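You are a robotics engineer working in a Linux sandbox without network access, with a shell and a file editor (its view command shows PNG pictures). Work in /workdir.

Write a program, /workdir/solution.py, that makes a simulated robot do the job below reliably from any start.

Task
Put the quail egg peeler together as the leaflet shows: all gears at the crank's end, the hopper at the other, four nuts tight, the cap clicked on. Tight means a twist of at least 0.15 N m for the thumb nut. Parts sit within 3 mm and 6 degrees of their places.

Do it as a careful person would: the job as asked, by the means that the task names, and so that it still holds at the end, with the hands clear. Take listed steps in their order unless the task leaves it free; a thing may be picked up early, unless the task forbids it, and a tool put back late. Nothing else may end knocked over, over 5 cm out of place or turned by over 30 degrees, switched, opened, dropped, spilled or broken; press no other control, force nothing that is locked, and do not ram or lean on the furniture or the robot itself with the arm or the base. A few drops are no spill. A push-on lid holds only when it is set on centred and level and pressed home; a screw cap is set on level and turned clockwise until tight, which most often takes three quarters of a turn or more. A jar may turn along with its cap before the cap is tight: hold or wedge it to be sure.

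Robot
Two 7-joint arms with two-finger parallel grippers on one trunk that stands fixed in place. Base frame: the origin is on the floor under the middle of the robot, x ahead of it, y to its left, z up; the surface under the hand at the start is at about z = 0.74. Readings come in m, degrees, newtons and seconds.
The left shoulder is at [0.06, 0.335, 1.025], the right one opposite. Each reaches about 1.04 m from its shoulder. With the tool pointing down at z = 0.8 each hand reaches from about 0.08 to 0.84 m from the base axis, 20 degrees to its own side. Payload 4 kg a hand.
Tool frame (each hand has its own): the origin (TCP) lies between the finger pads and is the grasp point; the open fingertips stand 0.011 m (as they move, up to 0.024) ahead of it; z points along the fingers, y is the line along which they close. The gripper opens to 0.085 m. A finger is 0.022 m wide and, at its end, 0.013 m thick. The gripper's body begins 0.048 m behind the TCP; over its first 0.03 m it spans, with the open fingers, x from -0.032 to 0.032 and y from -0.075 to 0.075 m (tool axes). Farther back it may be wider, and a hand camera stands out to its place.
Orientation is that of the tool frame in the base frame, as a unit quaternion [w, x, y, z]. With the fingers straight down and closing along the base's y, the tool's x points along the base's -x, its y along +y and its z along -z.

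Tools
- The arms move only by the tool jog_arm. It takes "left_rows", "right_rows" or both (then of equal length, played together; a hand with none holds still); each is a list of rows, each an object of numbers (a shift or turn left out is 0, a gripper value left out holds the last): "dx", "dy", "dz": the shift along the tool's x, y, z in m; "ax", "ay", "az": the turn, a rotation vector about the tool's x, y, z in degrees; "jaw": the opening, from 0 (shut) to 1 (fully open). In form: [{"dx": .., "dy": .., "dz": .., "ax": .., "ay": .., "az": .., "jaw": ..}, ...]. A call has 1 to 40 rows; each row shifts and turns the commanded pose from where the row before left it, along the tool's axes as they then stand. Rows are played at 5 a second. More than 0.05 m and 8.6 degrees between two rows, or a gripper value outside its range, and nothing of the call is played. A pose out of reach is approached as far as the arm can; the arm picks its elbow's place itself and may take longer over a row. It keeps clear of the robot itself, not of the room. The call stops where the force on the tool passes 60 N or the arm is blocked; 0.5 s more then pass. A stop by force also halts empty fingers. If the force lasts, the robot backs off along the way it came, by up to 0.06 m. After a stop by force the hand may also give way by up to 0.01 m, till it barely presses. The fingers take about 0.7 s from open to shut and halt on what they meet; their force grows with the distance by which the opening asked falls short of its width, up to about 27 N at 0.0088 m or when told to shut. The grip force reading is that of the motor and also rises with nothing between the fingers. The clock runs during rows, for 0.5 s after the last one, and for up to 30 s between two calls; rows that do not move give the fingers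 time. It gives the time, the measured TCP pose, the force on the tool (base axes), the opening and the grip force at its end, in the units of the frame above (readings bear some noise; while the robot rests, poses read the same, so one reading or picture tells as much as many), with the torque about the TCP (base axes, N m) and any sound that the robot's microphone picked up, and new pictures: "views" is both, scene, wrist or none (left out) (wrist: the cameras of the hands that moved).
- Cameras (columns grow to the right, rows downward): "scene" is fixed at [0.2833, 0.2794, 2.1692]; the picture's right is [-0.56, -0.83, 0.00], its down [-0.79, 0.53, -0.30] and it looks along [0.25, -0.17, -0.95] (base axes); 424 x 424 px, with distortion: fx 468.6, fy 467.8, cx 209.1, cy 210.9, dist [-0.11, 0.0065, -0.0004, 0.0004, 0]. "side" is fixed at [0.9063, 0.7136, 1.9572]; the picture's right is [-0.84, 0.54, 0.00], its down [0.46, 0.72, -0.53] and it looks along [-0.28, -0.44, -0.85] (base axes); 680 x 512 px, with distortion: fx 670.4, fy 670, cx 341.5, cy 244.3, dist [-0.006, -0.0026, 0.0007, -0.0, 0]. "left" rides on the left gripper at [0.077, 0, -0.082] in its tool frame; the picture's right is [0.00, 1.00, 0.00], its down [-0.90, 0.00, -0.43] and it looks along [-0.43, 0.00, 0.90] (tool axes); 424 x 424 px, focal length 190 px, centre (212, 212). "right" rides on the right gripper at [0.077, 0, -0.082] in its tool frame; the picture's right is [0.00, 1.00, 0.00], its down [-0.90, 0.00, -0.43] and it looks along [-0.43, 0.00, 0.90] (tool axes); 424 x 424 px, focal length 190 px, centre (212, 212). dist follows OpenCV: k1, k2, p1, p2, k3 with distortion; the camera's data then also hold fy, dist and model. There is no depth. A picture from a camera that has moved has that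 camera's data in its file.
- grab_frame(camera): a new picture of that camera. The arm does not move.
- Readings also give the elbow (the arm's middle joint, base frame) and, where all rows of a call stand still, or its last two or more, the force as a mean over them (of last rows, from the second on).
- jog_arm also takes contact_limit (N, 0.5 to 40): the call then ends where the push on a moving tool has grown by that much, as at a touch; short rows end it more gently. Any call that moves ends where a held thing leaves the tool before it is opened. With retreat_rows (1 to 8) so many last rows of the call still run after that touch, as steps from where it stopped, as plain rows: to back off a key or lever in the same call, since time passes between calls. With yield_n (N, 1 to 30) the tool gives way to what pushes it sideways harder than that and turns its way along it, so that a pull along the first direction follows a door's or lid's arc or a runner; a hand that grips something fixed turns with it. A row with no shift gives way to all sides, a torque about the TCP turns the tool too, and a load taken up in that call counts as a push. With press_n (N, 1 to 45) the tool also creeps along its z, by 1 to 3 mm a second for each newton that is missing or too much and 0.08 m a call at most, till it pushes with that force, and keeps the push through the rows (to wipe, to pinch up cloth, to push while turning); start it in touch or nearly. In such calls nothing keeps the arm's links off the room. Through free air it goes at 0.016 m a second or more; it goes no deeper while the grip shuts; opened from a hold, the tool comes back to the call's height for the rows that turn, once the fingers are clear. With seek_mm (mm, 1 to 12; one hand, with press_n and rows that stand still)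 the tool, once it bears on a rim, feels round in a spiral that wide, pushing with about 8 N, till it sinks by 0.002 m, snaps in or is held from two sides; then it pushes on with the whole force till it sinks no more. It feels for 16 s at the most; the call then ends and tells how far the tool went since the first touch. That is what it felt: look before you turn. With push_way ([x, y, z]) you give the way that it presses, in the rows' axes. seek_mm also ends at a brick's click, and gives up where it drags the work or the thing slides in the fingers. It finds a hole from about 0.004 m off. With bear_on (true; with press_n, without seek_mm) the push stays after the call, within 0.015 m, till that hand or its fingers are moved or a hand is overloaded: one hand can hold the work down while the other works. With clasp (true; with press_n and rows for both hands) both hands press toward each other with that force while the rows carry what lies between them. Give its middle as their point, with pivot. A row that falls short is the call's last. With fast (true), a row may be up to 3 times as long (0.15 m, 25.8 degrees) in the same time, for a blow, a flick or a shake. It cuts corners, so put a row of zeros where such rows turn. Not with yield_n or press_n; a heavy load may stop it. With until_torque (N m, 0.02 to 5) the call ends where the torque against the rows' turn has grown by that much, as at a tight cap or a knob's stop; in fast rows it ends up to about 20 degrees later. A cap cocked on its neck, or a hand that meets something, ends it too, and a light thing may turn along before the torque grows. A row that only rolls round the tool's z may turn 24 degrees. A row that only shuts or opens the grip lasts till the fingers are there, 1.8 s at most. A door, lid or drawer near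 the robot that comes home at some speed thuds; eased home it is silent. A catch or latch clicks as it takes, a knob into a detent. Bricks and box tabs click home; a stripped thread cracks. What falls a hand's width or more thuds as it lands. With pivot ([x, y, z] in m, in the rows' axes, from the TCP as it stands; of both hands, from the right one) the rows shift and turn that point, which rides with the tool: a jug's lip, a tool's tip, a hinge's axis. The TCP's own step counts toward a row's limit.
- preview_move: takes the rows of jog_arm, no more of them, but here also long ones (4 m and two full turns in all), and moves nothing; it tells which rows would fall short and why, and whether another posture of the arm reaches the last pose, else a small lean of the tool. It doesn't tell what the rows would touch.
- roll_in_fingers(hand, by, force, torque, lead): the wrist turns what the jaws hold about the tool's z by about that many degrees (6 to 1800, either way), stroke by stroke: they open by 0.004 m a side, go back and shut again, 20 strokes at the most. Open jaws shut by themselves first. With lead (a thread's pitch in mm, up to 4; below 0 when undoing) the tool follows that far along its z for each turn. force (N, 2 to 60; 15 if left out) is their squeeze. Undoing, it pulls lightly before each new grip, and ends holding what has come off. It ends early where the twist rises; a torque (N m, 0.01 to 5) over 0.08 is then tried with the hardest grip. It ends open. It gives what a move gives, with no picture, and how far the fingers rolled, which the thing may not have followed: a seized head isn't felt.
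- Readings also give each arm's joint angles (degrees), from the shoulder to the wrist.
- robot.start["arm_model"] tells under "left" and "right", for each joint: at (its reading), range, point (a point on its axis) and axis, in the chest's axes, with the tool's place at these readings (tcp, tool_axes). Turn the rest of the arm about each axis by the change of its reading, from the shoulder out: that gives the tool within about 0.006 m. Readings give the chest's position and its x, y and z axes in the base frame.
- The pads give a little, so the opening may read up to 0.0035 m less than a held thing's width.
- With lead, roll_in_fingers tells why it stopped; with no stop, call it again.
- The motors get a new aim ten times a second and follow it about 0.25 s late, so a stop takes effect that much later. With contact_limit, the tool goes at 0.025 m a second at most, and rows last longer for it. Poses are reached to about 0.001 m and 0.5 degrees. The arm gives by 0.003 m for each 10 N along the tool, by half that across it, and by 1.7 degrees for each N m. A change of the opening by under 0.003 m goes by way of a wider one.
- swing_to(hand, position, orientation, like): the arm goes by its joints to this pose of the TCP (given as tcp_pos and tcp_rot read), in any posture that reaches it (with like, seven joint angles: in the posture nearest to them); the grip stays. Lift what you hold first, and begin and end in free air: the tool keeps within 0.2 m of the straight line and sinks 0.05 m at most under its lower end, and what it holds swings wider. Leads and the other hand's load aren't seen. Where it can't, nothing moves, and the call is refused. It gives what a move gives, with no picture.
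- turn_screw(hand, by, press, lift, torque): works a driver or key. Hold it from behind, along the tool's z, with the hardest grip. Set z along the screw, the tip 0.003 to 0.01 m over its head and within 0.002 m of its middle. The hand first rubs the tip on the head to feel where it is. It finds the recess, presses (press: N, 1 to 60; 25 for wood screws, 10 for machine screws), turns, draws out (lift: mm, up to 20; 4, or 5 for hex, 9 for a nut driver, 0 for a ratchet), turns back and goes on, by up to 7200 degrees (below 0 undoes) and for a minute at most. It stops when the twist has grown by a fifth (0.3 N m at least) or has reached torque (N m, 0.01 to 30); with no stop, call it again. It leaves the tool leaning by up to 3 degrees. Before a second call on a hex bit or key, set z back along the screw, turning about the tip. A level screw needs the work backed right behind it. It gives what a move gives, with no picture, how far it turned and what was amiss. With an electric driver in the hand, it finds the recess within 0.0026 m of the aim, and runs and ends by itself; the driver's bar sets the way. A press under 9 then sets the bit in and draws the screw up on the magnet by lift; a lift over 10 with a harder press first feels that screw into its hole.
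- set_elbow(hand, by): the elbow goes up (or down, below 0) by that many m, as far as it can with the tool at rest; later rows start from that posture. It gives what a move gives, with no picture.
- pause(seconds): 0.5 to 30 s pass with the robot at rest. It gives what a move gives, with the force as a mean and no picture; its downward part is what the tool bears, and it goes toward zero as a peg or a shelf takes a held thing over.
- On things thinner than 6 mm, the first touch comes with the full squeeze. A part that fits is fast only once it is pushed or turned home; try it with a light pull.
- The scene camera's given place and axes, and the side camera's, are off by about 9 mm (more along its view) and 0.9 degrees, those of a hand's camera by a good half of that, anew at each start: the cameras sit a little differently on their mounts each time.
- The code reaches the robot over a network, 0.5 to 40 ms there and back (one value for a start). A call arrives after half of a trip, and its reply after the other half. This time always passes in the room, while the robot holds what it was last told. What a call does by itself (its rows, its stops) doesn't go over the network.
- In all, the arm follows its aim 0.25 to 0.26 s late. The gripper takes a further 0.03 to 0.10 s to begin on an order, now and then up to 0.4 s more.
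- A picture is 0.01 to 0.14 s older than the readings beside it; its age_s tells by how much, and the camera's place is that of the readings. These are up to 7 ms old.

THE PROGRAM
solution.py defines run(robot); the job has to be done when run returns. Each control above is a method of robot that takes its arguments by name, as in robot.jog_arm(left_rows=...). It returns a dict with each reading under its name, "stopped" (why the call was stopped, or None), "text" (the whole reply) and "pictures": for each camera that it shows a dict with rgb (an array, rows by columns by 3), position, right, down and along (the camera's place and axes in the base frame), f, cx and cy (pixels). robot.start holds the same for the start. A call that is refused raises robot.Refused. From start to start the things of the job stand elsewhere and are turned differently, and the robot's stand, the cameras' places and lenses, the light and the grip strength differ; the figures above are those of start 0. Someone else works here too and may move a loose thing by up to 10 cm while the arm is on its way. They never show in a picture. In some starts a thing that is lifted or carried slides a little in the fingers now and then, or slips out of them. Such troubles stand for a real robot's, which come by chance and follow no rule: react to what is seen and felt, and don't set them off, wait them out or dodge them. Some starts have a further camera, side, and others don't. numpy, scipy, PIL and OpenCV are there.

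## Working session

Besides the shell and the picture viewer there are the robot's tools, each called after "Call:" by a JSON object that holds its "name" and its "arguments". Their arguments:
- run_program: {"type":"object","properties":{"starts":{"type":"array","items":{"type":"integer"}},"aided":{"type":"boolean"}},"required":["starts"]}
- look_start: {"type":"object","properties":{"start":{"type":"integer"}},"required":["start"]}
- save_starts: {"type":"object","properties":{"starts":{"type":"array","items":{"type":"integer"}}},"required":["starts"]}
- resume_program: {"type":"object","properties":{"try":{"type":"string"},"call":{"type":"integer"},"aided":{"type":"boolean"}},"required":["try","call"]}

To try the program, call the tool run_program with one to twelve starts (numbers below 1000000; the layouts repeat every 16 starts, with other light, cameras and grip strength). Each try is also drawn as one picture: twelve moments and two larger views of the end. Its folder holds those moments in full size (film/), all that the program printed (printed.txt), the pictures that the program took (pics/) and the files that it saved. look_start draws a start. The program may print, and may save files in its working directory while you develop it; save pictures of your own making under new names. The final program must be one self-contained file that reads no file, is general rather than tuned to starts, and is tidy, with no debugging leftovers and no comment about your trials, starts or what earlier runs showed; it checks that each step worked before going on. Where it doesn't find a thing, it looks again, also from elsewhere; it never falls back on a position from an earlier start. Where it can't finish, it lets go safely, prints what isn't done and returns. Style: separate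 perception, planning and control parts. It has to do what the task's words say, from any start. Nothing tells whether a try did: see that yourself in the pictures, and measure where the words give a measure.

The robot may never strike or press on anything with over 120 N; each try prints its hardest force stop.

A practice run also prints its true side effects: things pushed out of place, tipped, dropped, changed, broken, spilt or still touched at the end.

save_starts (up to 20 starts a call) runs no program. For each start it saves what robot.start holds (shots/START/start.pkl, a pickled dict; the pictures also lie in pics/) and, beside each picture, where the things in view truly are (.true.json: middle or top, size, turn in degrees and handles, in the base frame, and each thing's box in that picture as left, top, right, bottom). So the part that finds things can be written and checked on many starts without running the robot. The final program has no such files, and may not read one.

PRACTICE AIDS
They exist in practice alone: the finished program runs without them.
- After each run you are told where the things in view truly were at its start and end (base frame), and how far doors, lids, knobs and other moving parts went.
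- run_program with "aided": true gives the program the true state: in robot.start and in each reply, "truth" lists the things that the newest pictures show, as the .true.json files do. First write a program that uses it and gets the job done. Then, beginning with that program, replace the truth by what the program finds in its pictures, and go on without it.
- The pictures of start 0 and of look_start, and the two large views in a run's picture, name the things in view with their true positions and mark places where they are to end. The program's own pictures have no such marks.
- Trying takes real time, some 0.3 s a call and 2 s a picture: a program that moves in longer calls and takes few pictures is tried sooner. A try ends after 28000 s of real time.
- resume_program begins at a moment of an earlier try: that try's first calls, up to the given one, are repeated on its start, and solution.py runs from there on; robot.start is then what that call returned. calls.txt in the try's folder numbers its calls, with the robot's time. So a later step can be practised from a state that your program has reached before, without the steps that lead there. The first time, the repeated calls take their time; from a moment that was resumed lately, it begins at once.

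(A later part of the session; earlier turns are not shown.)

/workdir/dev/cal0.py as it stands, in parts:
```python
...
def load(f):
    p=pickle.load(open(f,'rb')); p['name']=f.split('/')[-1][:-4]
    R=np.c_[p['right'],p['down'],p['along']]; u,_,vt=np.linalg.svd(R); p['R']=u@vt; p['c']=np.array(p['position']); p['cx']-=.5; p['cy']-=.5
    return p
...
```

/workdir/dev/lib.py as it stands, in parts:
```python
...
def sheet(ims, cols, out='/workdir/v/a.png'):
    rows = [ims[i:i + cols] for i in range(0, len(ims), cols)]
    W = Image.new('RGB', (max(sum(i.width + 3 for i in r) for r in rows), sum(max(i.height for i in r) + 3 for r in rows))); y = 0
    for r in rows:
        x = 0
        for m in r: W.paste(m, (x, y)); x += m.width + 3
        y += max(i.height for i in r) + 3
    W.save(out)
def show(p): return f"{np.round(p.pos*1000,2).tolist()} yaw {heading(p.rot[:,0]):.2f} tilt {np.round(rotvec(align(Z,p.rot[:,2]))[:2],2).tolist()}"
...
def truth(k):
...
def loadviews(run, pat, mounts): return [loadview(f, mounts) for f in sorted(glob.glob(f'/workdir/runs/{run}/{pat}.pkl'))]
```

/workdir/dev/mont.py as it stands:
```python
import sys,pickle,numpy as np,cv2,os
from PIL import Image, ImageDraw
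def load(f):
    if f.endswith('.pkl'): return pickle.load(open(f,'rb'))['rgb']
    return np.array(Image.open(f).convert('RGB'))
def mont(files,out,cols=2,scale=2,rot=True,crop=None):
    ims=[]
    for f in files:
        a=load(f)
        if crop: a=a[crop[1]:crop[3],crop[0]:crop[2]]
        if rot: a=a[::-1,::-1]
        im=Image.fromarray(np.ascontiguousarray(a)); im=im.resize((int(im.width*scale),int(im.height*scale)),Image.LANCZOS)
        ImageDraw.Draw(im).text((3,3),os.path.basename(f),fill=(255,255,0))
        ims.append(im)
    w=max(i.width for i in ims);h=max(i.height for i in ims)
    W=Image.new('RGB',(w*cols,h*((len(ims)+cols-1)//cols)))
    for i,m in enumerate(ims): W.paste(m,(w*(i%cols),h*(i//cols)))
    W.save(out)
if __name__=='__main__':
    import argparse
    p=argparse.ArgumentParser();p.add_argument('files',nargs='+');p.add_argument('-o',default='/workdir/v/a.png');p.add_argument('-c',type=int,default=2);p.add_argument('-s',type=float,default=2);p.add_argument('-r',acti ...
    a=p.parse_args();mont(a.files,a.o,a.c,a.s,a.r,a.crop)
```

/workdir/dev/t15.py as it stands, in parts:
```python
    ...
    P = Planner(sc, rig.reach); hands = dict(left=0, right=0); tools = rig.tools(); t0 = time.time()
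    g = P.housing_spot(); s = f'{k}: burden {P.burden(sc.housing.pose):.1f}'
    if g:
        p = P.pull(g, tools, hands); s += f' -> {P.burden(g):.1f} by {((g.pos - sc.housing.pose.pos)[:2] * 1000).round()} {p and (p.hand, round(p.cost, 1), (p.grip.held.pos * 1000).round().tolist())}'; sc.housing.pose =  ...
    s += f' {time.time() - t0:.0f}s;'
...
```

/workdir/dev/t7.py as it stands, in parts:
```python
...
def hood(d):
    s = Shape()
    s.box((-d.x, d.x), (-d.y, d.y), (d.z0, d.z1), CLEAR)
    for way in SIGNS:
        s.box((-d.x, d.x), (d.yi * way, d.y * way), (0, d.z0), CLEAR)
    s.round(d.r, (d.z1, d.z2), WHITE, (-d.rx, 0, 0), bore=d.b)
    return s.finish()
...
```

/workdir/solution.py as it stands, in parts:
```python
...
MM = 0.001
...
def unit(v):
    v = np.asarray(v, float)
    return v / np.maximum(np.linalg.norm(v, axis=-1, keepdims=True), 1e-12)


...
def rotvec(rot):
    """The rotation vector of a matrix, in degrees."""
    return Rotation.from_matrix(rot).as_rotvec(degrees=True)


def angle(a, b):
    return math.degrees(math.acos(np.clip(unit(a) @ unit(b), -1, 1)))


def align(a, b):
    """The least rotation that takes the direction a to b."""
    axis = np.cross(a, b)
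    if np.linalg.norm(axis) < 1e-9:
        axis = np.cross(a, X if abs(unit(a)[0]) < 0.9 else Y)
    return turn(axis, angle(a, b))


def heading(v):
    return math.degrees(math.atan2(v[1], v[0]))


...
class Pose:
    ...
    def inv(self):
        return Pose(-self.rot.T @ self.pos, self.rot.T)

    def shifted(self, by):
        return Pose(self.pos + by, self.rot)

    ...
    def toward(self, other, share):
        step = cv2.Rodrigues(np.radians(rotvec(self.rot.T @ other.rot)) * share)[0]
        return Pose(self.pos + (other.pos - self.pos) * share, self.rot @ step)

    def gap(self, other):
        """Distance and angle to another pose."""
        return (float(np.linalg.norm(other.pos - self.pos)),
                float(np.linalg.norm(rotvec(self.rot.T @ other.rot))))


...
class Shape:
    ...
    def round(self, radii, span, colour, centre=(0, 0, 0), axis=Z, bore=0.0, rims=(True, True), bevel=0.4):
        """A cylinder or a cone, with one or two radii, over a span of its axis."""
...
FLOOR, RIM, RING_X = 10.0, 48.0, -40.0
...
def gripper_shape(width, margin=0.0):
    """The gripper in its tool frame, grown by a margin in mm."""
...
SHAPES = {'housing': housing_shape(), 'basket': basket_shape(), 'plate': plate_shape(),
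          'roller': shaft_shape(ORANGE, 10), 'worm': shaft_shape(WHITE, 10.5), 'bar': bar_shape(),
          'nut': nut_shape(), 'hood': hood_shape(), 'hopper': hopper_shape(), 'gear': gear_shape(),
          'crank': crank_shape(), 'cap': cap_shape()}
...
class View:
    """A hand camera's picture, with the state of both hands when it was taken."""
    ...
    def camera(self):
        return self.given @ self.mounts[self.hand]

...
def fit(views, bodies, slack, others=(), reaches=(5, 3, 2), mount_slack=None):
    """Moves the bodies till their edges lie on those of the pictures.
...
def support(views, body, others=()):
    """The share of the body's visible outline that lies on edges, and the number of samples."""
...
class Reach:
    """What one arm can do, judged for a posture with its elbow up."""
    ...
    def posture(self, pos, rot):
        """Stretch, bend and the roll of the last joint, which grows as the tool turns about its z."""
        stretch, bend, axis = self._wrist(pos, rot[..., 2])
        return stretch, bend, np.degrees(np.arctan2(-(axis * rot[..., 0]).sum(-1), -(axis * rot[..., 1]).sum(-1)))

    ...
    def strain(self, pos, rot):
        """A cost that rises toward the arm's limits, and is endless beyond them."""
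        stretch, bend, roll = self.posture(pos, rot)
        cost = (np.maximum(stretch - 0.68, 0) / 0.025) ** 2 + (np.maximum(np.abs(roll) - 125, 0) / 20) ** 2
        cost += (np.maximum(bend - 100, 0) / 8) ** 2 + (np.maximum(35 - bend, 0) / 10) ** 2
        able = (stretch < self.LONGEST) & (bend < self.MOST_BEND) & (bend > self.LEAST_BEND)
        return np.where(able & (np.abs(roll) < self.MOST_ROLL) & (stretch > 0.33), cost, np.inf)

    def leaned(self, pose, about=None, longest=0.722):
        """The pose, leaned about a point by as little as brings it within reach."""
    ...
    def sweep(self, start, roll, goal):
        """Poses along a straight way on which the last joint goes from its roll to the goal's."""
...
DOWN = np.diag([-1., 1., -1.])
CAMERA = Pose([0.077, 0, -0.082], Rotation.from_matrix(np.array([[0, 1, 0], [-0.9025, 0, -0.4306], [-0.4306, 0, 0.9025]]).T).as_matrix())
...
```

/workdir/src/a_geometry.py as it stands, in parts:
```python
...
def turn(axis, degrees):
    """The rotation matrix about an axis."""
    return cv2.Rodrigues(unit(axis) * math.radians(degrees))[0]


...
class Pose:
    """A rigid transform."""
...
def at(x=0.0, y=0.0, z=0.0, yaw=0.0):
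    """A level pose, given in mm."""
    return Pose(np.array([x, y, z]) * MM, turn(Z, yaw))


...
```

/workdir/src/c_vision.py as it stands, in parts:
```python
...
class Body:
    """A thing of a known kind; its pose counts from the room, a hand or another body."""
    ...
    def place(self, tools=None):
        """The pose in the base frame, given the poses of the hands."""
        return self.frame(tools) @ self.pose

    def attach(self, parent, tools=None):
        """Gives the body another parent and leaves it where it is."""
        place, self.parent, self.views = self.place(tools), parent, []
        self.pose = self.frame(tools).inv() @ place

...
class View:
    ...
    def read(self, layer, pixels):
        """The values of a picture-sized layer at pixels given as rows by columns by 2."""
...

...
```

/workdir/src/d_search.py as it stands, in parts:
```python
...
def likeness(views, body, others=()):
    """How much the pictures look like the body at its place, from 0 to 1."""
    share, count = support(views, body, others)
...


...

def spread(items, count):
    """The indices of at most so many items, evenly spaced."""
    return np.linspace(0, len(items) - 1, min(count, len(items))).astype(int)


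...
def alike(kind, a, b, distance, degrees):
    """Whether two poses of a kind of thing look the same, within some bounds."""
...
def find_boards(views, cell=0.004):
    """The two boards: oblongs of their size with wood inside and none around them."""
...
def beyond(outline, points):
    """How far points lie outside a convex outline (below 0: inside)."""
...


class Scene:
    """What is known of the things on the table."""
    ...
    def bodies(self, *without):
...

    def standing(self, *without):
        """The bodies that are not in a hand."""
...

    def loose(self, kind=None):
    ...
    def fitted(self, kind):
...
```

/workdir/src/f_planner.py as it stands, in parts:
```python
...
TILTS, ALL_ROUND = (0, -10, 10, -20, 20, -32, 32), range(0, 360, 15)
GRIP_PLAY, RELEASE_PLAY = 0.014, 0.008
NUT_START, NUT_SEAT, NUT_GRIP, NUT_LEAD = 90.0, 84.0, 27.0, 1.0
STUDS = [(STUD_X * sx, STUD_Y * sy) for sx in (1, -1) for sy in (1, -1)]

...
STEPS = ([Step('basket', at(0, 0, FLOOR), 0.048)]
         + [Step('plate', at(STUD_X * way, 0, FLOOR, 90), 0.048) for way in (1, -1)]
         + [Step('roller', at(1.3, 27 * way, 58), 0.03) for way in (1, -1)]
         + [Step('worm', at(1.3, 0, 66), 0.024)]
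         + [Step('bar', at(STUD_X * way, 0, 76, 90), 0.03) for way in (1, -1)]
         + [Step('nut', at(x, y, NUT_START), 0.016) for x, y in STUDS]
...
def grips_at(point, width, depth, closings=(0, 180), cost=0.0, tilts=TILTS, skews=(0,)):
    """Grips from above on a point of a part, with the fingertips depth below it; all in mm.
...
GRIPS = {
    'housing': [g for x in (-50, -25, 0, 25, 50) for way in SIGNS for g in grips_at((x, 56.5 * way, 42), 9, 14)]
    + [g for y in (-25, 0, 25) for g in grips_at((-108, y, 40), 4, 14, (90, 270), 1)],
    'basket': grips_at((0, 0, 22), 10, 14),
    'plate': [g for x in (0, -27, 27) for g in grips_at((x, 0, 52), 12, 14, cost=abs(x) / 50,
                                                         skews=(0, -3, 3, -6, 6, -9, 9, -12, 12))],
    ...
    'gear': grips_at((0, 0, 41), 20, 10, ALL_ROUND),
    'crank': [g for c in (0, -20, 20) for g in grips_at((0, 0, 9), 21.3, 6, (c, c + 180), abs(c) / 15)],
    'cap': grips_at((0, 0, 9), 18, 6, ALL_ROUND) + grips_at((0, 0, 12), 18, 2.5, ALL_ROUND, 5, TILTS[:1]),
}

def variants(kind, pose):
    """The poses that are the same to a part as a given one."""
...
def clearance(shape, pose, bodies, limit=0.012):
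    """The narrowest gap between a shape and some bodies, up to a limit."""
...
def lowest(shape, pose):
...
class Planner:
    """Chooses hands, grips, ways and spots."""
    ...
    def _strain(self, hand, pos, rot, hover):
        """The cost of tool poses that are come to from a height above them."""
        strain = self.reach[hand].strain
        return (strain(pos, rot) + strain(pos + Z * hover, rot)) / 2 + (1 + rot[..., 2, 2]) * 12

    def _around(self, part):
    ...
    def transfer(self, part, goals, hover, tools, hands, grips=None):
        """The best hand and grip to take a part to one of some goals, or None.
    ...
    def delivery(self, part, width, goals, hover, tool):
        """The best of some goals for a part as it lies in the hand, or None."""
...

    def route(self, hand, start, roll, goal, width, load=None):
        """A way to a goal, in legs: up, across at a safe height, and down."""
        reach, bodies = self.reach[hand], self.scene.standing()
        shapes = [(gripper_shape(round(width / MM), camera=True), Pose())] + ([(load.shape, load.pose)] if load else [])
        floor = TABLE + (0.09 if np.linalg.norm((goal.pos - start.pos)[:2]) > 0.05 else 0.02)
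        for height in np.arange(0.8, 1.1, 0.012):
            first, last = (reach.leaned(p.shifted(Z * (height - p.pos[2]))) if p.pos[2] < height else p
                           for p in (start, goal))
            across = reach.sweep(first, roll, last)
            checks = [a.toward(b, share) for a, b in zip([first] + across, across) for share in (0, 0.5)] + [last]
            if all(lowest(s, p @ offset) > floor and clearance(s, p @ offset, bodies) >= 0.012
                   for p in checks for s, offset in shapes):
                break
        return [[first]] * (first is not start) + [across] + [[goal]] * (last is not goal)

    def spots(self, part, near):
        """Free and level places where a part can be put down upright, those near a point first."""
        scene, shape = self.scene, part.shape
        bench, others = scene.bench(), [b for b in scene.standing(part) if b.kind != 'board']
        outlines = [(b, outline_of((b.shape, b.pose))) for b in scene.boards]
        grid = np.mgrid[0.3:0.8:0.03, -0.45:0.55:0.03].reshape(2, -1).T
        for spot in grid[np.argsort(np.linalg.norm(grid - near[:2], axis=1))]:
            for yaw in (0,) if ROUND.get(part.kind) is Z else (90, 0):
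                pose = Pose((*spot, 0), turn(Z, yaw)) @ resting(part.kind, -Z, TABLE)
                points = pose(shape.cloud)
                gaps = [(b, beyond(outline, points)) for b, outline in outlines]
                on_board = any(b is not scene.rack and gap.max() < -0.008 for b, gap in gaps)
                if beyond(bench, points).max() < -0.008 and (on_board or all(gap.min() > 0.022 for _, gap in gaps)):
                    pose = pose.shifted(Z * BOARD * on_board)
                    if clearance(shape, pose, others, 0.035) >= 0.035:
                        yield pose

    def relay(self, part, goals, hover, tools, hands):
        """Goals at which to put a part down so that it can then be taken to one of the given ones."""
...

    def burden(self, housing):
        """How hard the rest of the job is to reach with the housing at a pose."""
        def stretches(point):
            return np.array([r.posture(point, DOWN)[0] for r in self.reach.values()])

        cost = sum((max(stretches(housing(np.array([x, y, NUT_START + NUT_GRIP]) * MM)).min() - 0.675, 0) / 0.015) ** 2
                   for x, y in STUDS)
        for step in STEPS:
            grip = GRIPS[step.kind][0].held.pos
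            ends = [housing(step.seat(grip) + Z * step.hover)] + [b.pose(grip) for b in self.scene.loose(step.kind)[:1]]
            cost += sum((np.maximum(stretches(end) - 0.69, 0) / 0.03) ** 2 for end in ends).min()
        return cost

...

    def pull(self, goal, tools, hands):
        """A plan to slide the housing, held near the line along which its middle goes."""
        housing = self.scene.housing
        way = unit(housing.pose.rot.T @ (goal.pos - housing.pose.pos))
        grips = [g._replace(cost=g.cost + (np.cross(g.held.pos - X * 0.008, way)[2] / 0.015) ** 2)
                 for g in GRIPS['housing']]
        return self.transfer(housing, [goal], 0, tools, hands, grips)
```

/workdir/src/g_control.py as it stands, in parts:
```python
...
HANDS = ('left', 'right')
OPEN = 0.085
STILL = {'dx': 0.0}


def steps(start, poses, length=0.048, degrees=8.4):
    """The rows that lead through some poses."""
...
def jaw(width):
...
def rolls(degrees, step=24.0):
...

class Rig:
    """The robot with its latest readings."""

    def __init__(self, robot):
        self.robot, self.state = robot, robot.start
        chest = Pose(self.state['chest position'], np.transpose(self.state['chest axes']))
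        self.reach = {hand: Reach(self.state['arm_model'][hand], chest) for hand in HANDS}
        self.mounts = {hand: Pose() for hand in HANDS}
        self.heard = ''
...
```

```bash
cd /workdir && cat > dev/scn.py <<'EOF'
exec(open('/workdir/dev/lib.py').read())
class R: pass
def scene_of(k):
    r = R(); r.start = pickle.load(open(f'/workdir/shots/{k}/start.pkl', 'rb')); rig = Rig(r); sc = Scene(); T = truth(k)
    sc.housing = [b for b in T if b.kind == 'housing'][0]; sc.parts = [b for b in T if b.kind != 'housing']
    bar = min(sc.loose('bar'), key=lambda b: b.pose.pos[0]); hood = sc.loose('hood')[0]
    f = f'/workdir/dev/found_{k}.pkl'
    if os.path.exists(f):
        M = pickle.load(open('/workdir/dev/mounts13.pkl', 'rb')); V = loadviews(f'013_start{k}', 'survey*', {h: Pose(*m) for h, m in M[k].items()})
        sc.boards = find_boards(V); [fit(V, [b], [(5, 5, .01, .01, .01, 2)], T) for b in sc.boards]
        F = pickle.load(open(f, 'rb')); sc.parts += [Body(kk, Pose(p, q)) for kk, p, q in F if kk == 'cap']
        sc.parts.append(Body('nut', Pose(min((p for kk, p, q in F if kk == 'nut'), key=lambda p: p[1]))))
    else:
        sc.boards = [Body('board', Pose([*bar.pose([0, .092, 0])[:2], TABLE], bar.pose.rot @ turn(Z, 90))), Body('board', Pose([hood.pose.pos[0] - .1, hood.pose.pos[1] - .043, TABLE]))]
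        sc.parts += [Body('cap', at(*(hood.pose.pos * 1000 + [-190, -140, 0]))), Body('nut', at(*(bar.pose.pos * 1000 + [-50, -100, -8])))]
    sc.boards.sort(key=lambda b: b.pose.pos[1]); sc.rack = sc.boards[0]
    return rig, sc
def plan_view(sc, s=.6, extra=()):
    im = Image.new('RGB', (int(1200 * s), int(750 * s)), 'white'); d = ImageDraw.Draw(im)
    f = lambda p: ((.65 - p[1]) * 1000 * s, (1.0 - p[0]) * 1000 * s)
    for b in sc.bodies():
        for C in b.shape.corners:
            o = cv2.convexHull(np.float32(b.place()(C)[:, :2]))[:, 0]; d.polygon([f(p) for p in o], outline=(150, 100, 50) if b.kind == 'board' else (0, 120, 0) if b.kind == 'housing' else (0, 0, 0))
    for shape, pose in extra:
        for C in shape.corners:
            o = cv2.convexHull(np.float32(pose(C)[:, :2]))[:, 0]; d.polygon([f(p) for p in o], outline=(255, 0, 0))
    return im
EOF
cat > /tmp/t.py <<'EOF'
exec(open('/workdir/dev/scn.py').read())
ims=[]
for k in (8,13,11,14,2,5):
    rig, sc = scene_of(k); print(k, show(sc.housing.pose), 'crank', show(sc.loose('crank')[0].pose), [show(b.pose) for b in sc.loose('plate')])
    ims.append(plan_view(sc, .5))
sheet(ims, 2)
EOF
OMP_NUM_THREADS=1 python /tmp/t.py
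```

```text
8 [626.72, 133.05, 740.0] yaw 148.00 tilt [0.0, 0.0] crank [438.69, 441.97, 740.0] yaw -87.00 tilt [0.0, 0.0] ['[770.0, -81.0, 748.0] yaw -90.00 tilt [0.0, 0.0]', '[770.0, -205.0, 748.0] yaw -90.00 tilt [0.0, 0.0]']
13 [632.23, 38.4, 740.0] yaw 10.00 tilt [0.0, 0.0] crank [493.34, 401.62, 740.0] yaw -100.00 tilt [0.0, 0.0] ['[820.0, -181.0, 748.0] yaw -90.00 tilt [0.0, 0.0]', '[820.0, -305.0, 748.0] yaw -90.00 tilt [0.0, 0.0]']
11 [600.91, 121.38, 740.0] yaw 158.00 tilt [0.0, 0.0] crank [481.0, 485.44, 748.0] yaw -179.00 tilt [0.0, 0.0] ['[770.0, -81.0, 748.0] yaw -90.00 tilt [0.0, 0.0]', '[770.0, -205.0, 748.0] yaw -90.00 tilt [0.0, 0.0]']
14 [583.18, 133.88, 740.0] yaw -161.00 tilt [0.0, 0.0] crank [487.0, 503.0, 748.0] yaw -90.00 tilt [0.0, 0.0] ['[781.0, -78.0, 748.0] yaw -91.00 tilt [0.0, 0.0]', '[779.0, -202.0, 748.0] yaw -91.00 tilt [0.0, 0.0]']
2 [620.63, 142.19, 740.0] yaw 27.00 tilt [0.0, 0.0] crank [473.39, 520.86, 748.0] yaw -84.00 tilt [0.0, 0.0] ['[773.0, -77.0, 748.0] yaw -90.00 tilt [0.0, 0.0]', '[771.0, -201.0, 748.0] yaw -90.00 tilt [0.0, 0.0]']
5 [658.65, 113.82, 740.0] yaw -81.00 tilt [0.0, 0.0] crank [452.27, 381.02, 748.0] yaw 34.00 tilt [0.0, 0.0] ['[768.0, -151.0, 748.0] yaw -91.00 tilt [0.0, 0.0]', '[765.0, -275.0, 748.0] yaw -91.00 tilt [0.0, 0.0]']
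```

View /workdir/v/a.png

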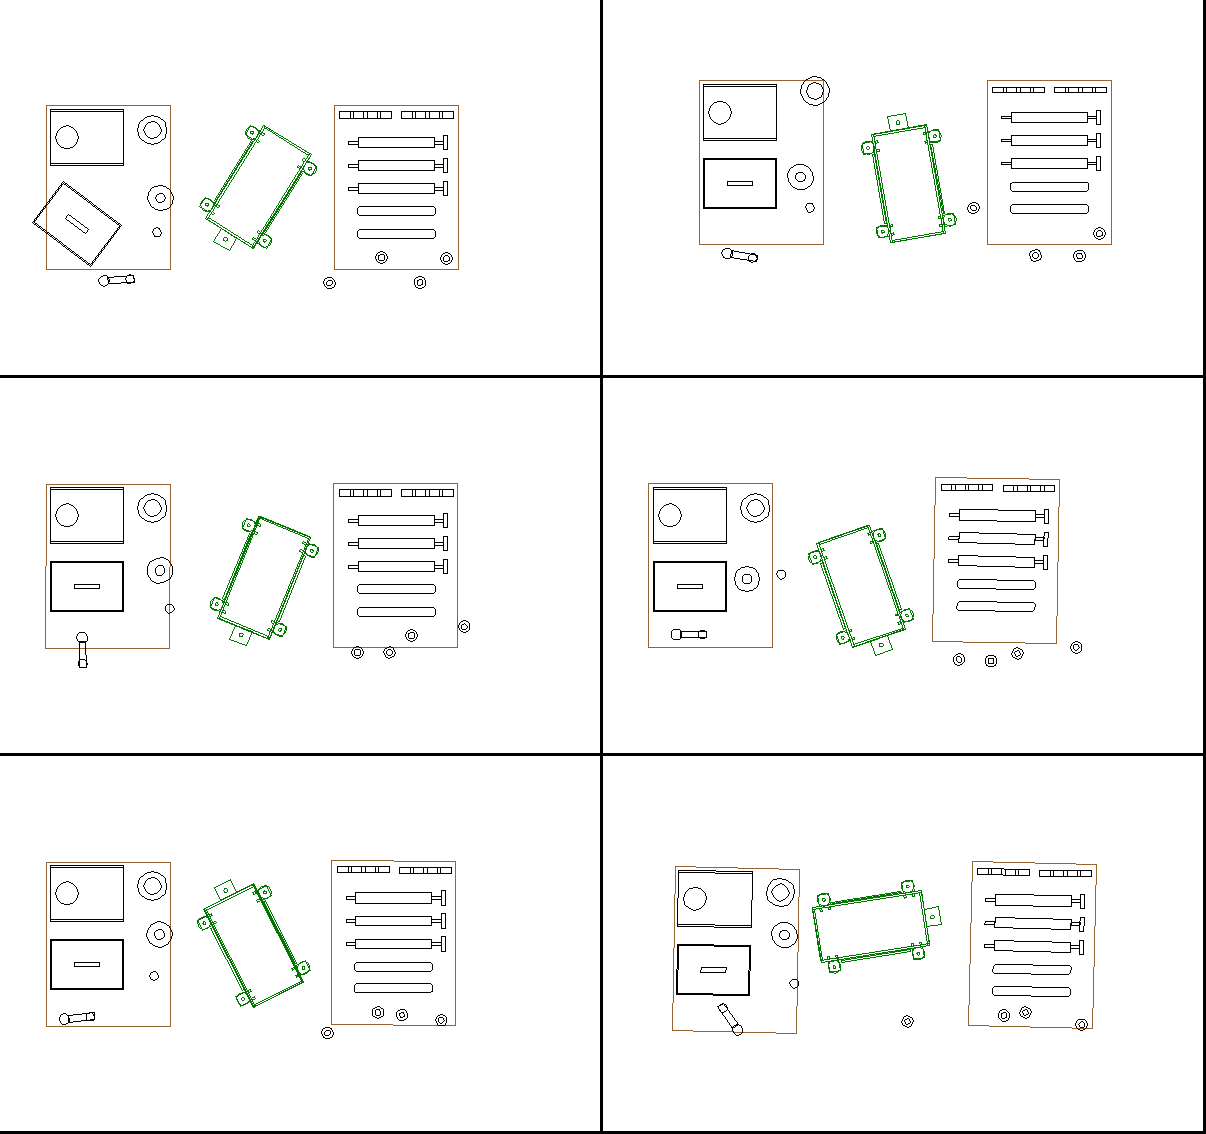

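```bash
cd /workdir && ls shots/8/pics shots/13/pics; python dev/mont.py shots/8/pics/*left.png shots/8/pics/*scene.png shots/13/pics/*left.png shots/13/pics/*scene.png -s 1.5 -c 2
```

```text
shots/13/pics:
000_left.json
000_left.png
000_left.true.json
000_right.json
000_right.png
000_right.true.json
000_scene.json
000_scene.png
000_scene.true.json
000_side.json
000_side.png
000_side.true.json

shots/8/pics:
000_left.json
000_left.png
000_left.true.json
000_right.json
000_right.png
000_right.true.json
000_scene.json
000_scene.png
000_scene.true.json
000_side.json
000_side.png
000_side.true.json
```

View /workdir/v/a.png

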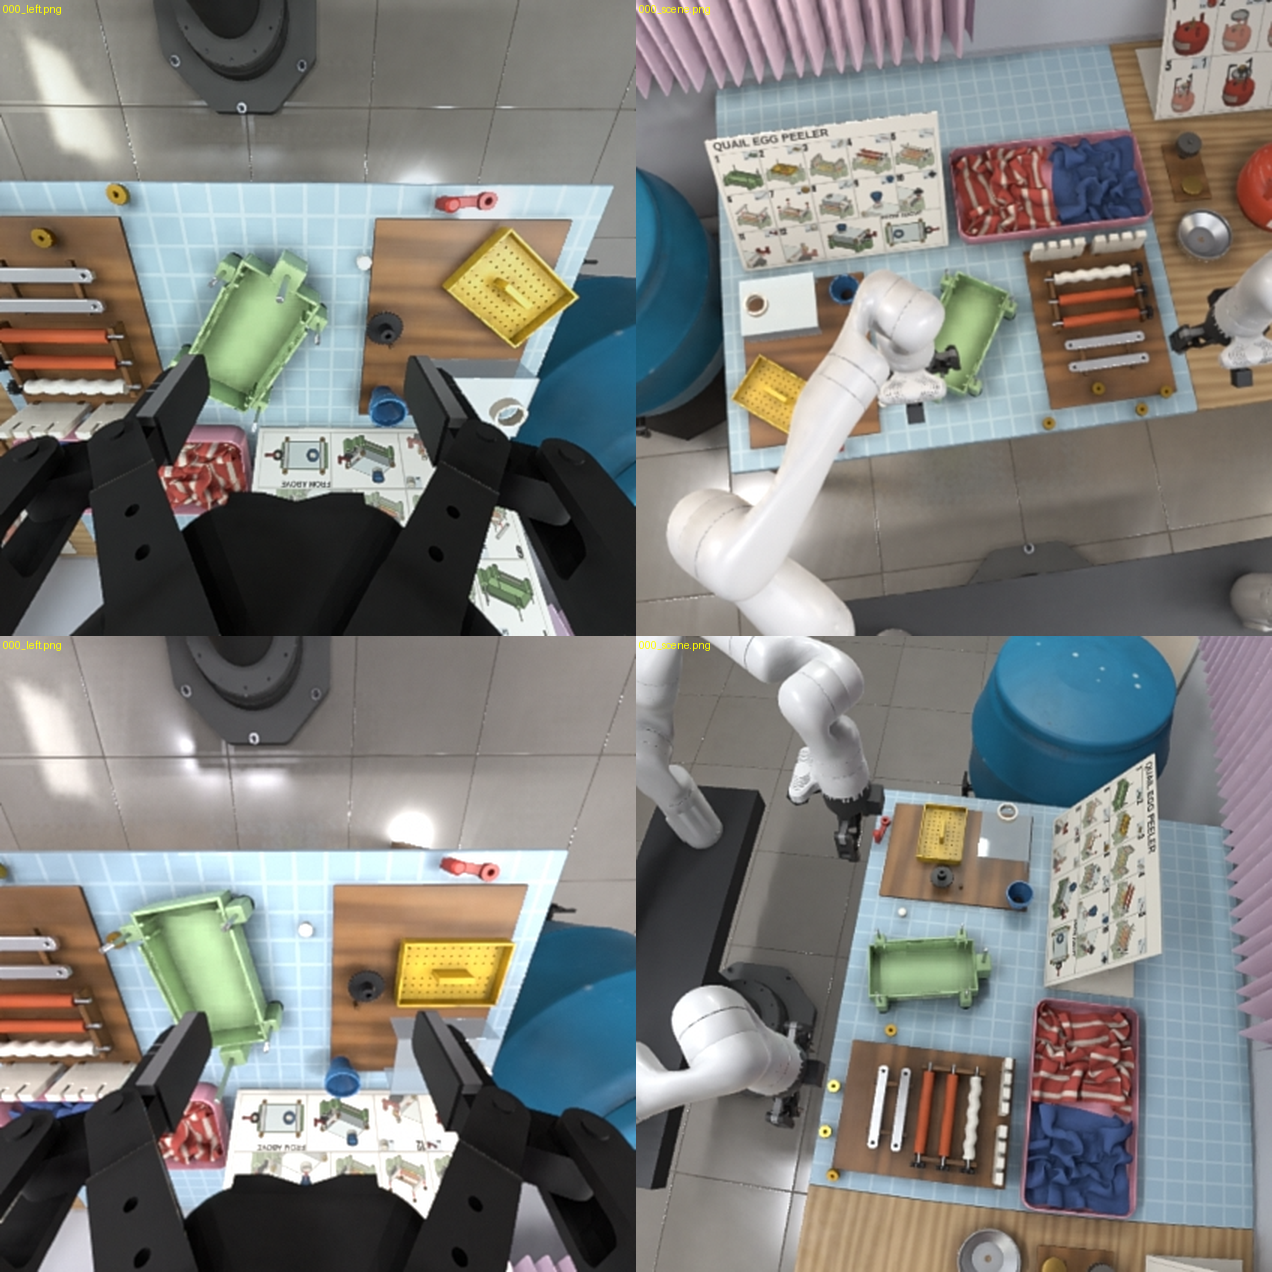

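```bash
cd /workdir && python - <<'EOF'
import re
p='src/f_planner.py'; s=open(p).read()
s=s.replace("""    'crank': [g for c in (0, -20, 20) for g in grips_at((0, 0, 9), 21.3, 6, (c, c + 180), abs(c) / 15)],
""","""    'crank': [g for c in (0, -20, 20) for g in grips_at((0, 0, 9), 21.3, 6, (c, c + 180), abs(c) / 15)]
    + grips_at((0, 0, 12), 21.3, 2.3, ALL_ROUND, 8, TILTS[:3]) + grips_at((52, 0, 26), 17.6, 12, ALL_ROUND, 4),
""")
old=s[s.index("    def burden(self, housing):"):s.index("    def pull(self")]
new='''    def burden(self, shifts):
        """How hard the rest of the job is to reach with the housing slid by each of some shifts."""
        def excess(points, easy, scale):
            return np.array([(np.maximum(r.posture(points, DOWN)[0] - easy, 0) / scale) ** 2 for r in self.reach.values()])

        housing = self.scene.housing.pose
        cost = sum(excess(housing(at(x, y, NUT_START + NUT_GRIP).pos) + shifts, 0.675, 0.015).min(0) for x, y in STUDS)
        for step in STEPS:
            grip = GRIPS[step.kind][0].held.pos
            picks = sum(excess(b.pose([grip]), 0.69, 0.03) for b in self.scene.loose(step.kind)[:1])
            cost += (excess(housing(step.seat(grip) + Z * step.hover) + shifts, 0.69, 0.03) + picks).min(0)
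        return cost

    def housing_spot(self):
        """Where to slide the housing to bring its places within reach, or None if it may stay."""
        housing, scene = self.scene.housing, self.scene
        shifts = np.mgrid[-0.2:0.06:0.008, -0.12:0.121:0.008, :1].reshape(3, -1).T
        costs = self.burden(shifts) + np.linalg.norm(shifts, axis=1) / 0.06 + 3
        bench, best = scene.bench(), (self.burden(np.zeros((1, 3)))[0], None)
        feet = np.array([at(x, y).pos for x, y in STUDS])
        limits = [(b, min(0.012, clearance(housing.shape, housing.pose, [b]) - 0.001)) for b in scene.bodies(housing)]
        for k in np.argsort(costs):
            goal = housing.pose.shifted(shifts[k])
            if costs[k] >= best[0]:
                break
            if beyond(bench, goal(feet)).max() > -0.004:
                continue
            way = [housing.pose.toward(goal, t) for t in np.linspace(1, 0, 10)[:-1]]
            if all(clearance(housing.shape, p, [b]) >= limit for p in way for b, limit in limits):
                cost = costs[k] + ((0.04 - clearance(housing.shape, goal, scene.loose(), 0.04)) / 0.012) ** 2
                best = min(best, (cost, goal), key=lambda option: option[0])
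        return best[1]

'''
s=s.replace(old,new)

old=s[s.index("    def route(self"):s.index("    def spots(self")]
new='''    def assignment(self, kind, goal_sets, hover, tools, hands):
        """The part and the plan for the first of some places, such that the others can be served too."""
        parts = self.scene.loose(kind)
        plans = [[self.transfer(part, goals, hover, tools, hands) for part in parts] for goals in goal_sets[:len(parts)]]
        order = min(itertools.permutations(range(len(parts)), len(plans)), key=lambda order: sum(
            plans[k][j].cost if plans[k][j] else 100 if k else 1000 for k, j in enumerate(order)))
        return parts[order[0]], plans[0][order[0]]

    def driver(self, point, hands):
        """The hand that can best turn something about an upright axis, or None."""
        costs = {}
        for hand, extra in hands.items():
            tool = self.reach[hand].pose(point, -Z, 0)
            costs[hand] = extra + float(self._strain(hand, tool.pos, tool.rot, 0.01))
        return min(costs, key=costs.get) if min(costs.values()) < math.inf else None

    def viewpoint(self, hand, target, distance, roll, pitch=0):
        """A tool pose, clear of everything, that shows a target in the free part of the picture."""
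        reach = self.reach[hand]
        pose = reach.pose(target + Z * 0.2, -Z, roll) @ Pose(rot=turn(Y, -pitch))
        for _ in range(6):
            ray = pose.rot @ CAMERA.rot @ unit([0, -0.3, 1])
            pose = Pose(target - ray * distance - pose.rot @ CAMERA.pos, pose.rot)
            pose = reach.leaned(pose.shifted(Z * max(CEILING - lowest(gripper_shape(85, camera=True), pose), 0)))
        return pose

    def route(self, hand, start, roll, goal, width, load=None):
        """A way to a goal, in three legs: up, across at a safe height, and down."""
        reach, bodies = self.reach[hand], self.scene.standing()
        shapes = [(gripper_shape(round(width / MM), camera=True), Pose())] + ([(load.shape, load.pose)] if load else [])
        floor = CEILING - 0.005 if np.linalg.norm((goal.pos - start.pos)[:2]) > 0.05 else TABLE + 0.02
        for height in np.arange(0.8, 1.1, 0.012):
            first, last = (reach.leaned(p.shifted(Z * (height - p.pos[2]))) if p.pos[2] < height else p
                           for p in (start, goal))
            across = reach.sweep(first, roll, last)
            checks = [a.toward(b, share) for a, b in zip([first] + across, across) for share in (0, 0.5)] + [last]
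            if (all(lowest(s, p @ offset) > floor for p in checks for s, offset in shapes)
                    and all(clearance(s, p @ offset, bodies) >= 0.012 for p in checks for s, offset in shapes)):
                break
        return [first] * (first is not start), across, [goal] * (last is not goal)

'''
s=s.replace(old,new)
s=s.replace("""GRIP_PLAY, RELEASE_PLAY = 0.014, 0.008
""","""GRIP_PLAY, RELEASE_PLAY = 0.014, 0.008
CEILING = TABLE + 0.16  # above every part, loose or fitted
""")
s=s.replace("""        strain = self.reach[hand].strain
        return (strain(pos, rot) + strain(pos + Z * hover, rot)) / 2 + (1 + rot[..., 2, 2]) * 12
""","""        strain, camera = self.reach[hand].strain, pos + rot @ CAMERA.pos
        behind = np.maximum(camera[..., 0] - self.scene.bench()[:, 0].max(), 0)
        return ((strain(pos, rot) + strain(pos + Z * hover, rot)) / 2 + (1 + rot[..., 2, 2]) * 12
                + (behind / 0.015) ** 2)
""")
open(p,'w').write(s)

p='src/g_control.py'; s=open(p).read()
s=s[:s.index("class Rig:")]+'''class Setback(Exception):
    """A step has gone wrong, and may be tried again."""


class Rig:
    """The robot with its latest readings."""

    def __init__(self, robot):
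        self.robot, self.state, self.heard = robot, robot.start, ''
        chest = Pose(self.state['chest position'], np.transpose(self.state['chest axes']))
        self.reach = {hand: Reach(self.state['arm_model'][hand], chest) for hand in HANDS}
        self.mounts = {hand: Pose() for hand in HANDS}

    def tool(self, hand):
        return Pose(self.state[hand + '_tcp_pos'],
                    Rotation.from_quat(np.roll(self.state[hand + '_tcp_rot'], -1)).as_matrix())

    def tools(self):
        return {hand: self.tool(hand) for hand in HANDS}

    def width(self, hand):
        return max(self.state[hand + '_width'], 0.0)

    def joints(self, hand):
        """The joint angles, mirrored for the right arm where its joints turn the other way."""
        return np.array(self.state[hand + '_joint angles']) * MIRROR[hand]

    def look(self, hand):
        picture = self.robot.grab_frame(camera=hand)['pictures'][hand]
        return View(picture, hand, self.tools(), {h: self.width(h) for h in HANDS}, self.mounts)

    def order(self, control, **arguments):
        """Calls one of the robot's controls. Returns why it stopped, if it did."""
        try:
            self.state = getattr(self.robot, control)(**arguments)
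        except self.robot.Refused as refusal:
            raise Setback(f'{control} was refused: {refusal}') from refusal
        self.heard += str(self.state.get('heard', ''))
        return self.state['stopped']


class Mover:
    """Moves one hand at a time while the other one is parked."""

    def __init__(self, rig, planner):
        self.rig, self.planner, self.hand = rig, planner, HANDS[0]
        self.load, self.load_width = None, 0.0

    @property
    def tool(self):
        return self.rig.tool(self.hand)

    @property
    def reach(self):
        return self.rig.reach[self.hand]

    @property
    def width(self):
        return self.rig.width(self.hand)

    def costs(self):
        """What it costs to use each hand next."""
        return {hand: 0.0 if hand == self.hand else 2.0 for hand in HANDS}

    def play(self, rows, **options):
        """Plays rows and makes sure that the load is still held. Returns why they stopped, if they did."""
        stop = None
        for first in range(0, len(rows), 40):
            stop = self.rig.order('jog_arm', **{self.hand + '_rows': rows[first:first + 40]}, **options)
            if self.load and self.width < self.load_width - 0.006:
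                raise Setback(f'the {self.load.kind} has left the fingers')
            if stop:
                break
        return stop

    def move(self, *poses, length=0.048, **options):
        return self.play(steps(self.tool, poses, length) + [STILL], **options)

    def grip(self, width):
        self.play([jaw(width)])

    def settle(self, goal, distance=0.0012):
        """Lets the hand come to rest and trims its pose. Tells whether it is at the goal."""
        for trim in (False, True, False, True):
            off, turned = self.tool.gap(goal)
            if off < distance and turned < 0.8:
                return True
            if trim and (off > 0.02 or turned > 10):
                return False
            self.play(steps(self.tool, [goal] * trim) + [STILL])
        off, turned = self.tool.gap(goal)
        return off < 0.004 and turned < 2

    def unwind(self, goal):
        """Swings the arm by its joints into its usual posture, well above the table."""
        self.move(self.reach.leaned(self.tool.shifted(Z * max(CEILING + 0.13 - self.tool.pos[2], 0))))
        goal = self.reach.leaned(goal.shifted(Z * max(CEILING + 0.13 - goal.pos[2], 0)))
        like = np.array([0, 30, 0, 85, 0, 75, self.reach.posture(goal.pos, goal.rot)[2]]) * MIRROR[self.hand]
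        like[0] = heading(goal.pos - self.reach.shoulder)
        self.rig.order('swing_to', hand=self.hand, position=goal.pos.tolist(), like=like.tolist(),
                       orientation=np.roll(Rotation.from_matrix(goal.rot).as_quat(), 1).tolist())

    def travel(self, goal, width=None):
        """Goes to a pose by a free way, and sets the fingers' opening on the way."""
        for attempt in range(3):
            if attempt == 2 or self.rig.joints(self.hand)[1] < 0:
                self.unwind(goal)
            up, across, down = self.planner.route(self.hand, self.tool, self.rig.joints(self.hand)[6], goal,
                                                  max(self.width, width or 0), self.load)
            middle = steps(up[-1] if up else self.tool, across)
            middle[0].update(jaw(width) if width else {})
            legs = [steps(self.tool, up, 0.035), middle, steps(across[-1], down, 0.025)]
            stop = self.play([row for leg in legs if leg for row in leg + [STILL]] + [STILL])
            if stop:
                raise Setback(f'the arm was stopped on its way ({stop})')
            if self.settle(goal, 0.002):
                return
        raise Setback('the arm does not reach its goal')

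    def park(self):
        side = 1 if self.hand == 'left' else -1
        roll = math.copysign(60, self.rig.joints(self.hand)[6])
        self.travel(self.reach.pose(np.array([0.34, 0.53 * side, CEILING + 0.13]), -Z, roll))

    def use(self, hand):
        if hand != self.hand:
            self.park()
            self.hand = hand

    def feel(self, goal, force):
        """Goes gently toward a pose till something is felt, and stays there without pushing."""
        stop = self.move(goal, length=0.004, contact_limit=force)
        short = (self.tool.pos - goal.pos)[2]
        if not stop and short > MM:
            self.move(self.tool.shifted(Z * short))

    def release(self, play=RELEASE_PLAY):
        """Lets go, and backs off to where the camera sees what was held."""
        width, self.load = self.width + play, None
        self.grip(width)
        self.back_off()

    def back_off(self):
        clear = self.tool.shifted(Z * 0.03)
        back = self.reach.leaned(clear @ at(z=-40))
        self.play(steps(self.tool, [clear], 0.015) + steps(clear, [back], 0.025) + [STILL] * 2)

    def stroke(self, centre, degrees):
        """Takes a nut from above and turns it. Tells whether it has begun to bear."""
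        upright = Pose(centre, align(self.tool.rot[:, 2], -Z) @ self.tool.rot)
        back = -math.copysign(STROKE / 2 + 10, degrees) - self.rig.joints(self.hand)[6]
        rows = [jaw(NUT_OPEN)] + steps(self.tool, [upright]) + rolls(back) + [STILL, jaw(NUT_PINCH), {'dz': 0.8 * MM}]
        stop = self.play(rows + rolls(degrees), until_torque=0.12 if degrees > 0 else 0.5)
        return bool(stop)

    def tighten(self, centre):
        """Rolls a nut in the fingers. Tells whether the twist has risen to the torque asked for."""
        upright = Pose(centre, align(self.tool.rot[:, 2], -Z) @ self.tool.rot)
        self.play([jaw(NUT_OPEN)] + steps(self.tool, [upright]) + rolls(-60 - self.rig.joints(self.hand)[6]) + [STILL])
        stop = self.rig.order('roll_in_fingers', hand=self.hand, by=360, force=30, torque=NUT_TORQUE, lead=NUT_LEAD)
        return 'torque asked' in (stop or '')
'''
s=s.replace("""STILL = {'dx': 0.0}
""","""STILL = {'dx': 0.0}
MIRROR = {'left': np.ones(7), 'right': np.array([-1, 1, -1, 1, -1, 1, -1])}
STROKE, NUT_OPEN, NUT_PINCH, NUT_TORQUE = 280, 0.033, 0.019, 0.25
""")
open(p,'w').write(s)

p='src/d_search.py'; s=open(p).read()
s=s.replace('''def spread(items, count):''','''def is_level(body):
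    return angle(body.pose.rot[:, 2], Z) < 1.5


def level(views, body, others):
    """Sets a body level, and on the ground if that is near, unless the pictures speak against it."""
    rating, free, middle = likeness(views, body, others), body.pose, body.shape.middle
    if angle(free.rot[:, 2], Z) < 12:
        body.pose = free.turned(align(free.rot[:, 2], Z), free(middle))
        foot = body.pose(body.shape.points)[:, 2].min()
        drops = [ground - foot for ground in (TABLE, TABLE + BOARD) if abs(ground - foot) < 0.003]
        body.pose = body.pose.shifted(Z * sum(drops))
        fit(views, [body], [(3, 3, 0.01 if drops else 2, 0.001, 0.001, 3)], others)
        if likeness(views, body, others) < rating - 0.04:
            body.pose = free


def spread(items, count):''')
open(p,'w').write(s)
EOF
cat > src/h_job.py <<'EOF'


# =============================================================================
# The job
# =============================================================================

# How far a body may shift (mm) and turn (degrees) in a fit: at first, and if that does not convince.
STANDING, STANDING_WIDE = (3, 3, 0.3, 0.05, 0.05, 2), (8, 8, 0.3, 0.05, 0.05, 6)
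HELD, HELD_WIDE = (2, 0.3, 1, 0.2, 0.7, 0.3), (3, 0.4, 2.5, 1, 5, 3)
FITTED, FITTED_WIDE = (1, 1, 0.6, 0.5, 0.5, 0.5), (4, 4, 4, 4, 4, 4)
SLIDES = [at(x, 0, z) for x, z in ((7, 0), (-7, 0), (0, 8))] + [Pose(rot=turn(Y, t)) for t in (-12, 12)]
NUDGES = [at(x, y) for x, y in ((12, 0), (-12, 0), (0, 12), (0, -12))]
# The kinds of parts, the plainest to see first.
KINDS = ('basket', 'roller', 'hood', 'plate', 'worm', 'bar', 'hopper', 'gear', 'crank', 'nut', 'cap')
SMALL = ('nut', 'cap')
CONVINCING = 0.55


class Observer:
    """Takes the hand cameras around and keeps the scene up to date."""

    def __init__(self, scene, planner, mover):
        self.scene, self.planner, self.mover = scene, planner, mover

    def look(self):
        return self.mover.rig.look(self.mover.hand)

    def inspect(self, hand, target, distance, stances=((-90, 0), (90, 0))):
        """Views of a target, from some rolls and pitches of a hand."""
        self.mover.use(hand)
        roll, views = self.mover.rig.joints(hand)[6], []
        for stance in stances if abs(stances[0][0] - roll) <= abs(stances[-1][0] - roll) else stances[::-1]:
            self.mover.travel(self.planner.viewpoint(hand, np.array(target), distance, *stance),
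                              None if self.mover.load else OPEN)
            views.append(self.look())
        return views

    def overview(self, distance, side):
        """Views of all that lies within the arms' reach."""
        spots = (('left', 0.4, side), ('left', 0.1, side), ('right', 0.0, -side), ('right', -0.28, -side))
        return [view for hand, y, way in spots
                for view in self.inspect(hand, (0.6, y, TABLE), distance, ((90 * way, 0),))]

    def calibrate(self, hand):
        """Finds how a hand's camera sits on its mount, from views all round the housing."""
        housing, mounts = self.scene.housing, self.mover.rig.mounts
        views = self.inspect(hand, housing.pose.pos + Z * 0.04, 0.25, ((-125, 22), (-45, -15), (45, -15), (125, 22)))
        mounts[hand] = Pose()
        fit(views, [housing], [(5, 5, 1, 0.3, 0.3, 2)], reaches=(10, 7, 5, 3, 2, 2), mount_slack=(5, 5, 5, 0.6, 0.6, 0.6))
        if min(support([view], housing)[0] for view in views) < 0.62:
            mounts[hand] = Pose()
            raise Setback('the pictures of the housing do not agree')
        return views

    def survey(self, attempt):
        """Finds the housing, the boards and the parts."""
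        scene = self.scene
        scene.housing, scene.boards, scene.parts = None, [], []
        wide = self.overview(0.37 + 0.03 * attempt, (-1) ** attempt)
        found = search(wide, 'housing', lambda spots: np.abs(spots[:, 0] - 0.6) < 0.35, ())
        if not found or found[0][0] < 0.4:
            raise Setback('the housing is not seen')
        scene.housing, close, around = found[0][1], [], []
        boards = sorted(find_boards(wide), key=lambda b: b.pose.pos[1])
        if len(boards) < 2:
            raise Setback('the boards with the parts are not seen')
        for hand, board in zip(HANDS[::-1], boards):
            around += self.calibrate(hand)
            close += self.inspect(hand, board.pose.pos - X * 0.03, 0.29)
        scene.boards, views = boards, wide + close
        bench = scene.bench()
        for kind in KINDS:
            count = sum(step.kind == kind for step in STEPS)
            scanned = views + around[1:3] if kind in SMALL else wide
            for rating, part in search(scanned, kind, lambda spots: beyond(bench, spots) < 0.05, scene.bodies(), count=count,
                                       witnesses=[v for v in views if v not in scanned])[:count]:
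                if rating > 0.45:
                    part.views = views
                    scene.parts.append(part)
        for part in scene.parts:
            level(views, part, scene.bodies())
        for board in boards:
            fit(views, [board], [(5, 5, 0.01, 0.01, 0.01, 2)], scene.bodies())
        shafts = scene.loose('roller') + scene.loose('worm')
        scene.rack = min(boards, key=lambda b: sum(b.pose.gap(s.pose)[0] for s in shafts))
        for view in views:
            view.layers.clear()

    def confirm(self, body):
        """Fits a standing body to a new picture. Tells whether it is still about where it was."""
        view, others = self.look(), self.scene.bodies(body)
        if not is_level(body):
            fit([v for v in body.views if v.hand == view.hand] + [view], [body], [(2, 2, 2, 4, 4, 4)], others)
        return refit([view], body, others, STANDING, STANDING_WIDE, NUDGES) > CONVINCING

    def find(self, kind, near=None):
        """Looks for a part that is not where it was thought to be: round a point, then all over."""
        scene, bench = self.scene, self.scene.bench()
        middles = [b.pose.pos for b in [scene.housing] + scene.boards]
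        spots = [(spot + X * x, 0.24) for spot in middles for x in (-0.1, 0.07)] + [(spot, 0.33) for spot in middles]
        if near is not None:
            spots = [(near, 0.25)] + sorted(spots, key=lambda s: (s[1], np.linalg.norm(s[0] - near)))
        for spot, distance in spots:
            target = np.array([*spot[:2], TABLE])
            hand = self.planner.driver(target + Z * 0.15, self.mover.costs()) or HANDS[int(spot[1] < 0)]
            views = self.inspect(hand, target, distance)
            found = search(views, kind, lambda spots: beyond(bench, spots) < 0.15, scene.bodies())
            if found and found[0][0] > 0.62:
                part = found[0][1]
                part.views = views
                level(views, part, scene.bodies())
                scene.parts.append(part)
                return part
        raise Setback(f'no {kind} is seen')

    def watch_housing(self, views):
        """Fits the housing to views of one hand, and looks for it anew if it has been moved."""
        housing = self.scene.housing
        if refit(views, housing, self.scene.bodies(housing), STANDING, STANDING_WIDE, NUDGES) < 0.45:
            raise Setback('the housing is not where it was')

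    def watch_load(self, views):
        """Fits the held part to views that were taken since it last moved in the fingers."""
        part = self.mover.load
        return refit(views, part, self.scene.bodies(part), HELD, HELD_WIDE, SLIDES)

    def sits(self, part, seat, distance=0.0028, degrees=5):
        """Whether a fitted part is seen in its seat; in doubt it is looked at from two more sides."""
        views, others = [self.look()], self.scene.bodies(part)
        for again in (False, True):
            if again:
                views = self.inspect(self.mover.hand, part.place()(part.shape.middle), 0.18)
            self.watch_housing(views)
            rating = refit(views, part, others, FITTED, FITTED_WIDE)
            if rating > CONVINCING and alike(part.kind, part.pose, seat, distance, degrees):
                return True
        part.views = views
        return False

    def nut_height(self, nut):
        """How high a nut stands on its stud, in mm."""
        views = [self.look()]
        self.watch_housing(views)
        nut.pose = Pose((*min((at(x, y).pos[:2] for x, y in STUDS), key=lambda p: np.linalg.norm(p - nut.pose.pos[:2])),
                         nut.pose.pos[2]))
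        slack = (0.3, 0.3, 3, 0.01, 0.01, 0.01)
        if refit(views, nut, self.scene.bodies(nut), slack, slack, [at(z=-3), at(z=3)]) < 0.4:
            raise Setback('the nut is not seen on its stud')
        return nut.pose.pos[2] / MM


class Job:
    """The leaflet's steps, each tried till it is seen to have worked."""

    def __init__(self, robot):
        self.rig, self.scene = Rig(robot), Scene()
        self.planner = Planner(self.scene, self.rig.reach)
        self.mover = Mover(self.rig, self.planner)
        self.observer = Observer(self.scene, self.planner, self.mover)
        self.done, self.lost = {}, None

    def tasks(self):
        """Each task's name, its method and that method's arguments."""
        tasks = [('finding the parts', self.begin, ()), ('bringing the housing within reach', self.slide_housing, ())]
        nuts = [k for k, step in enumerate(STEPS) if step.kind == 'nut']
        for k, step in enumerate(STEPS):
            tasks.append((f'fitting the {step.kind}', self.install, (k,)))
            if k in nuts[::2]:
                tasks.append(('running a nut down', self.run_down, (k,)))
            if k in nuts[1::2]:
                tasks += [('tightening a nut', self.tighten, (j,)) for j in (k, k - 1, k)]
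        return tasks + [('checking the peeler', self.review, ())]

    def run(self):
        tasks = self.tasks()
        for index, (name, method, arguments) in enumerate(tasks):
            if not self.persist(name, method, arguments):
                print('Not done:', ', '.join(dict.fromkeys(task[0] for task in tasks[index:])))
                break
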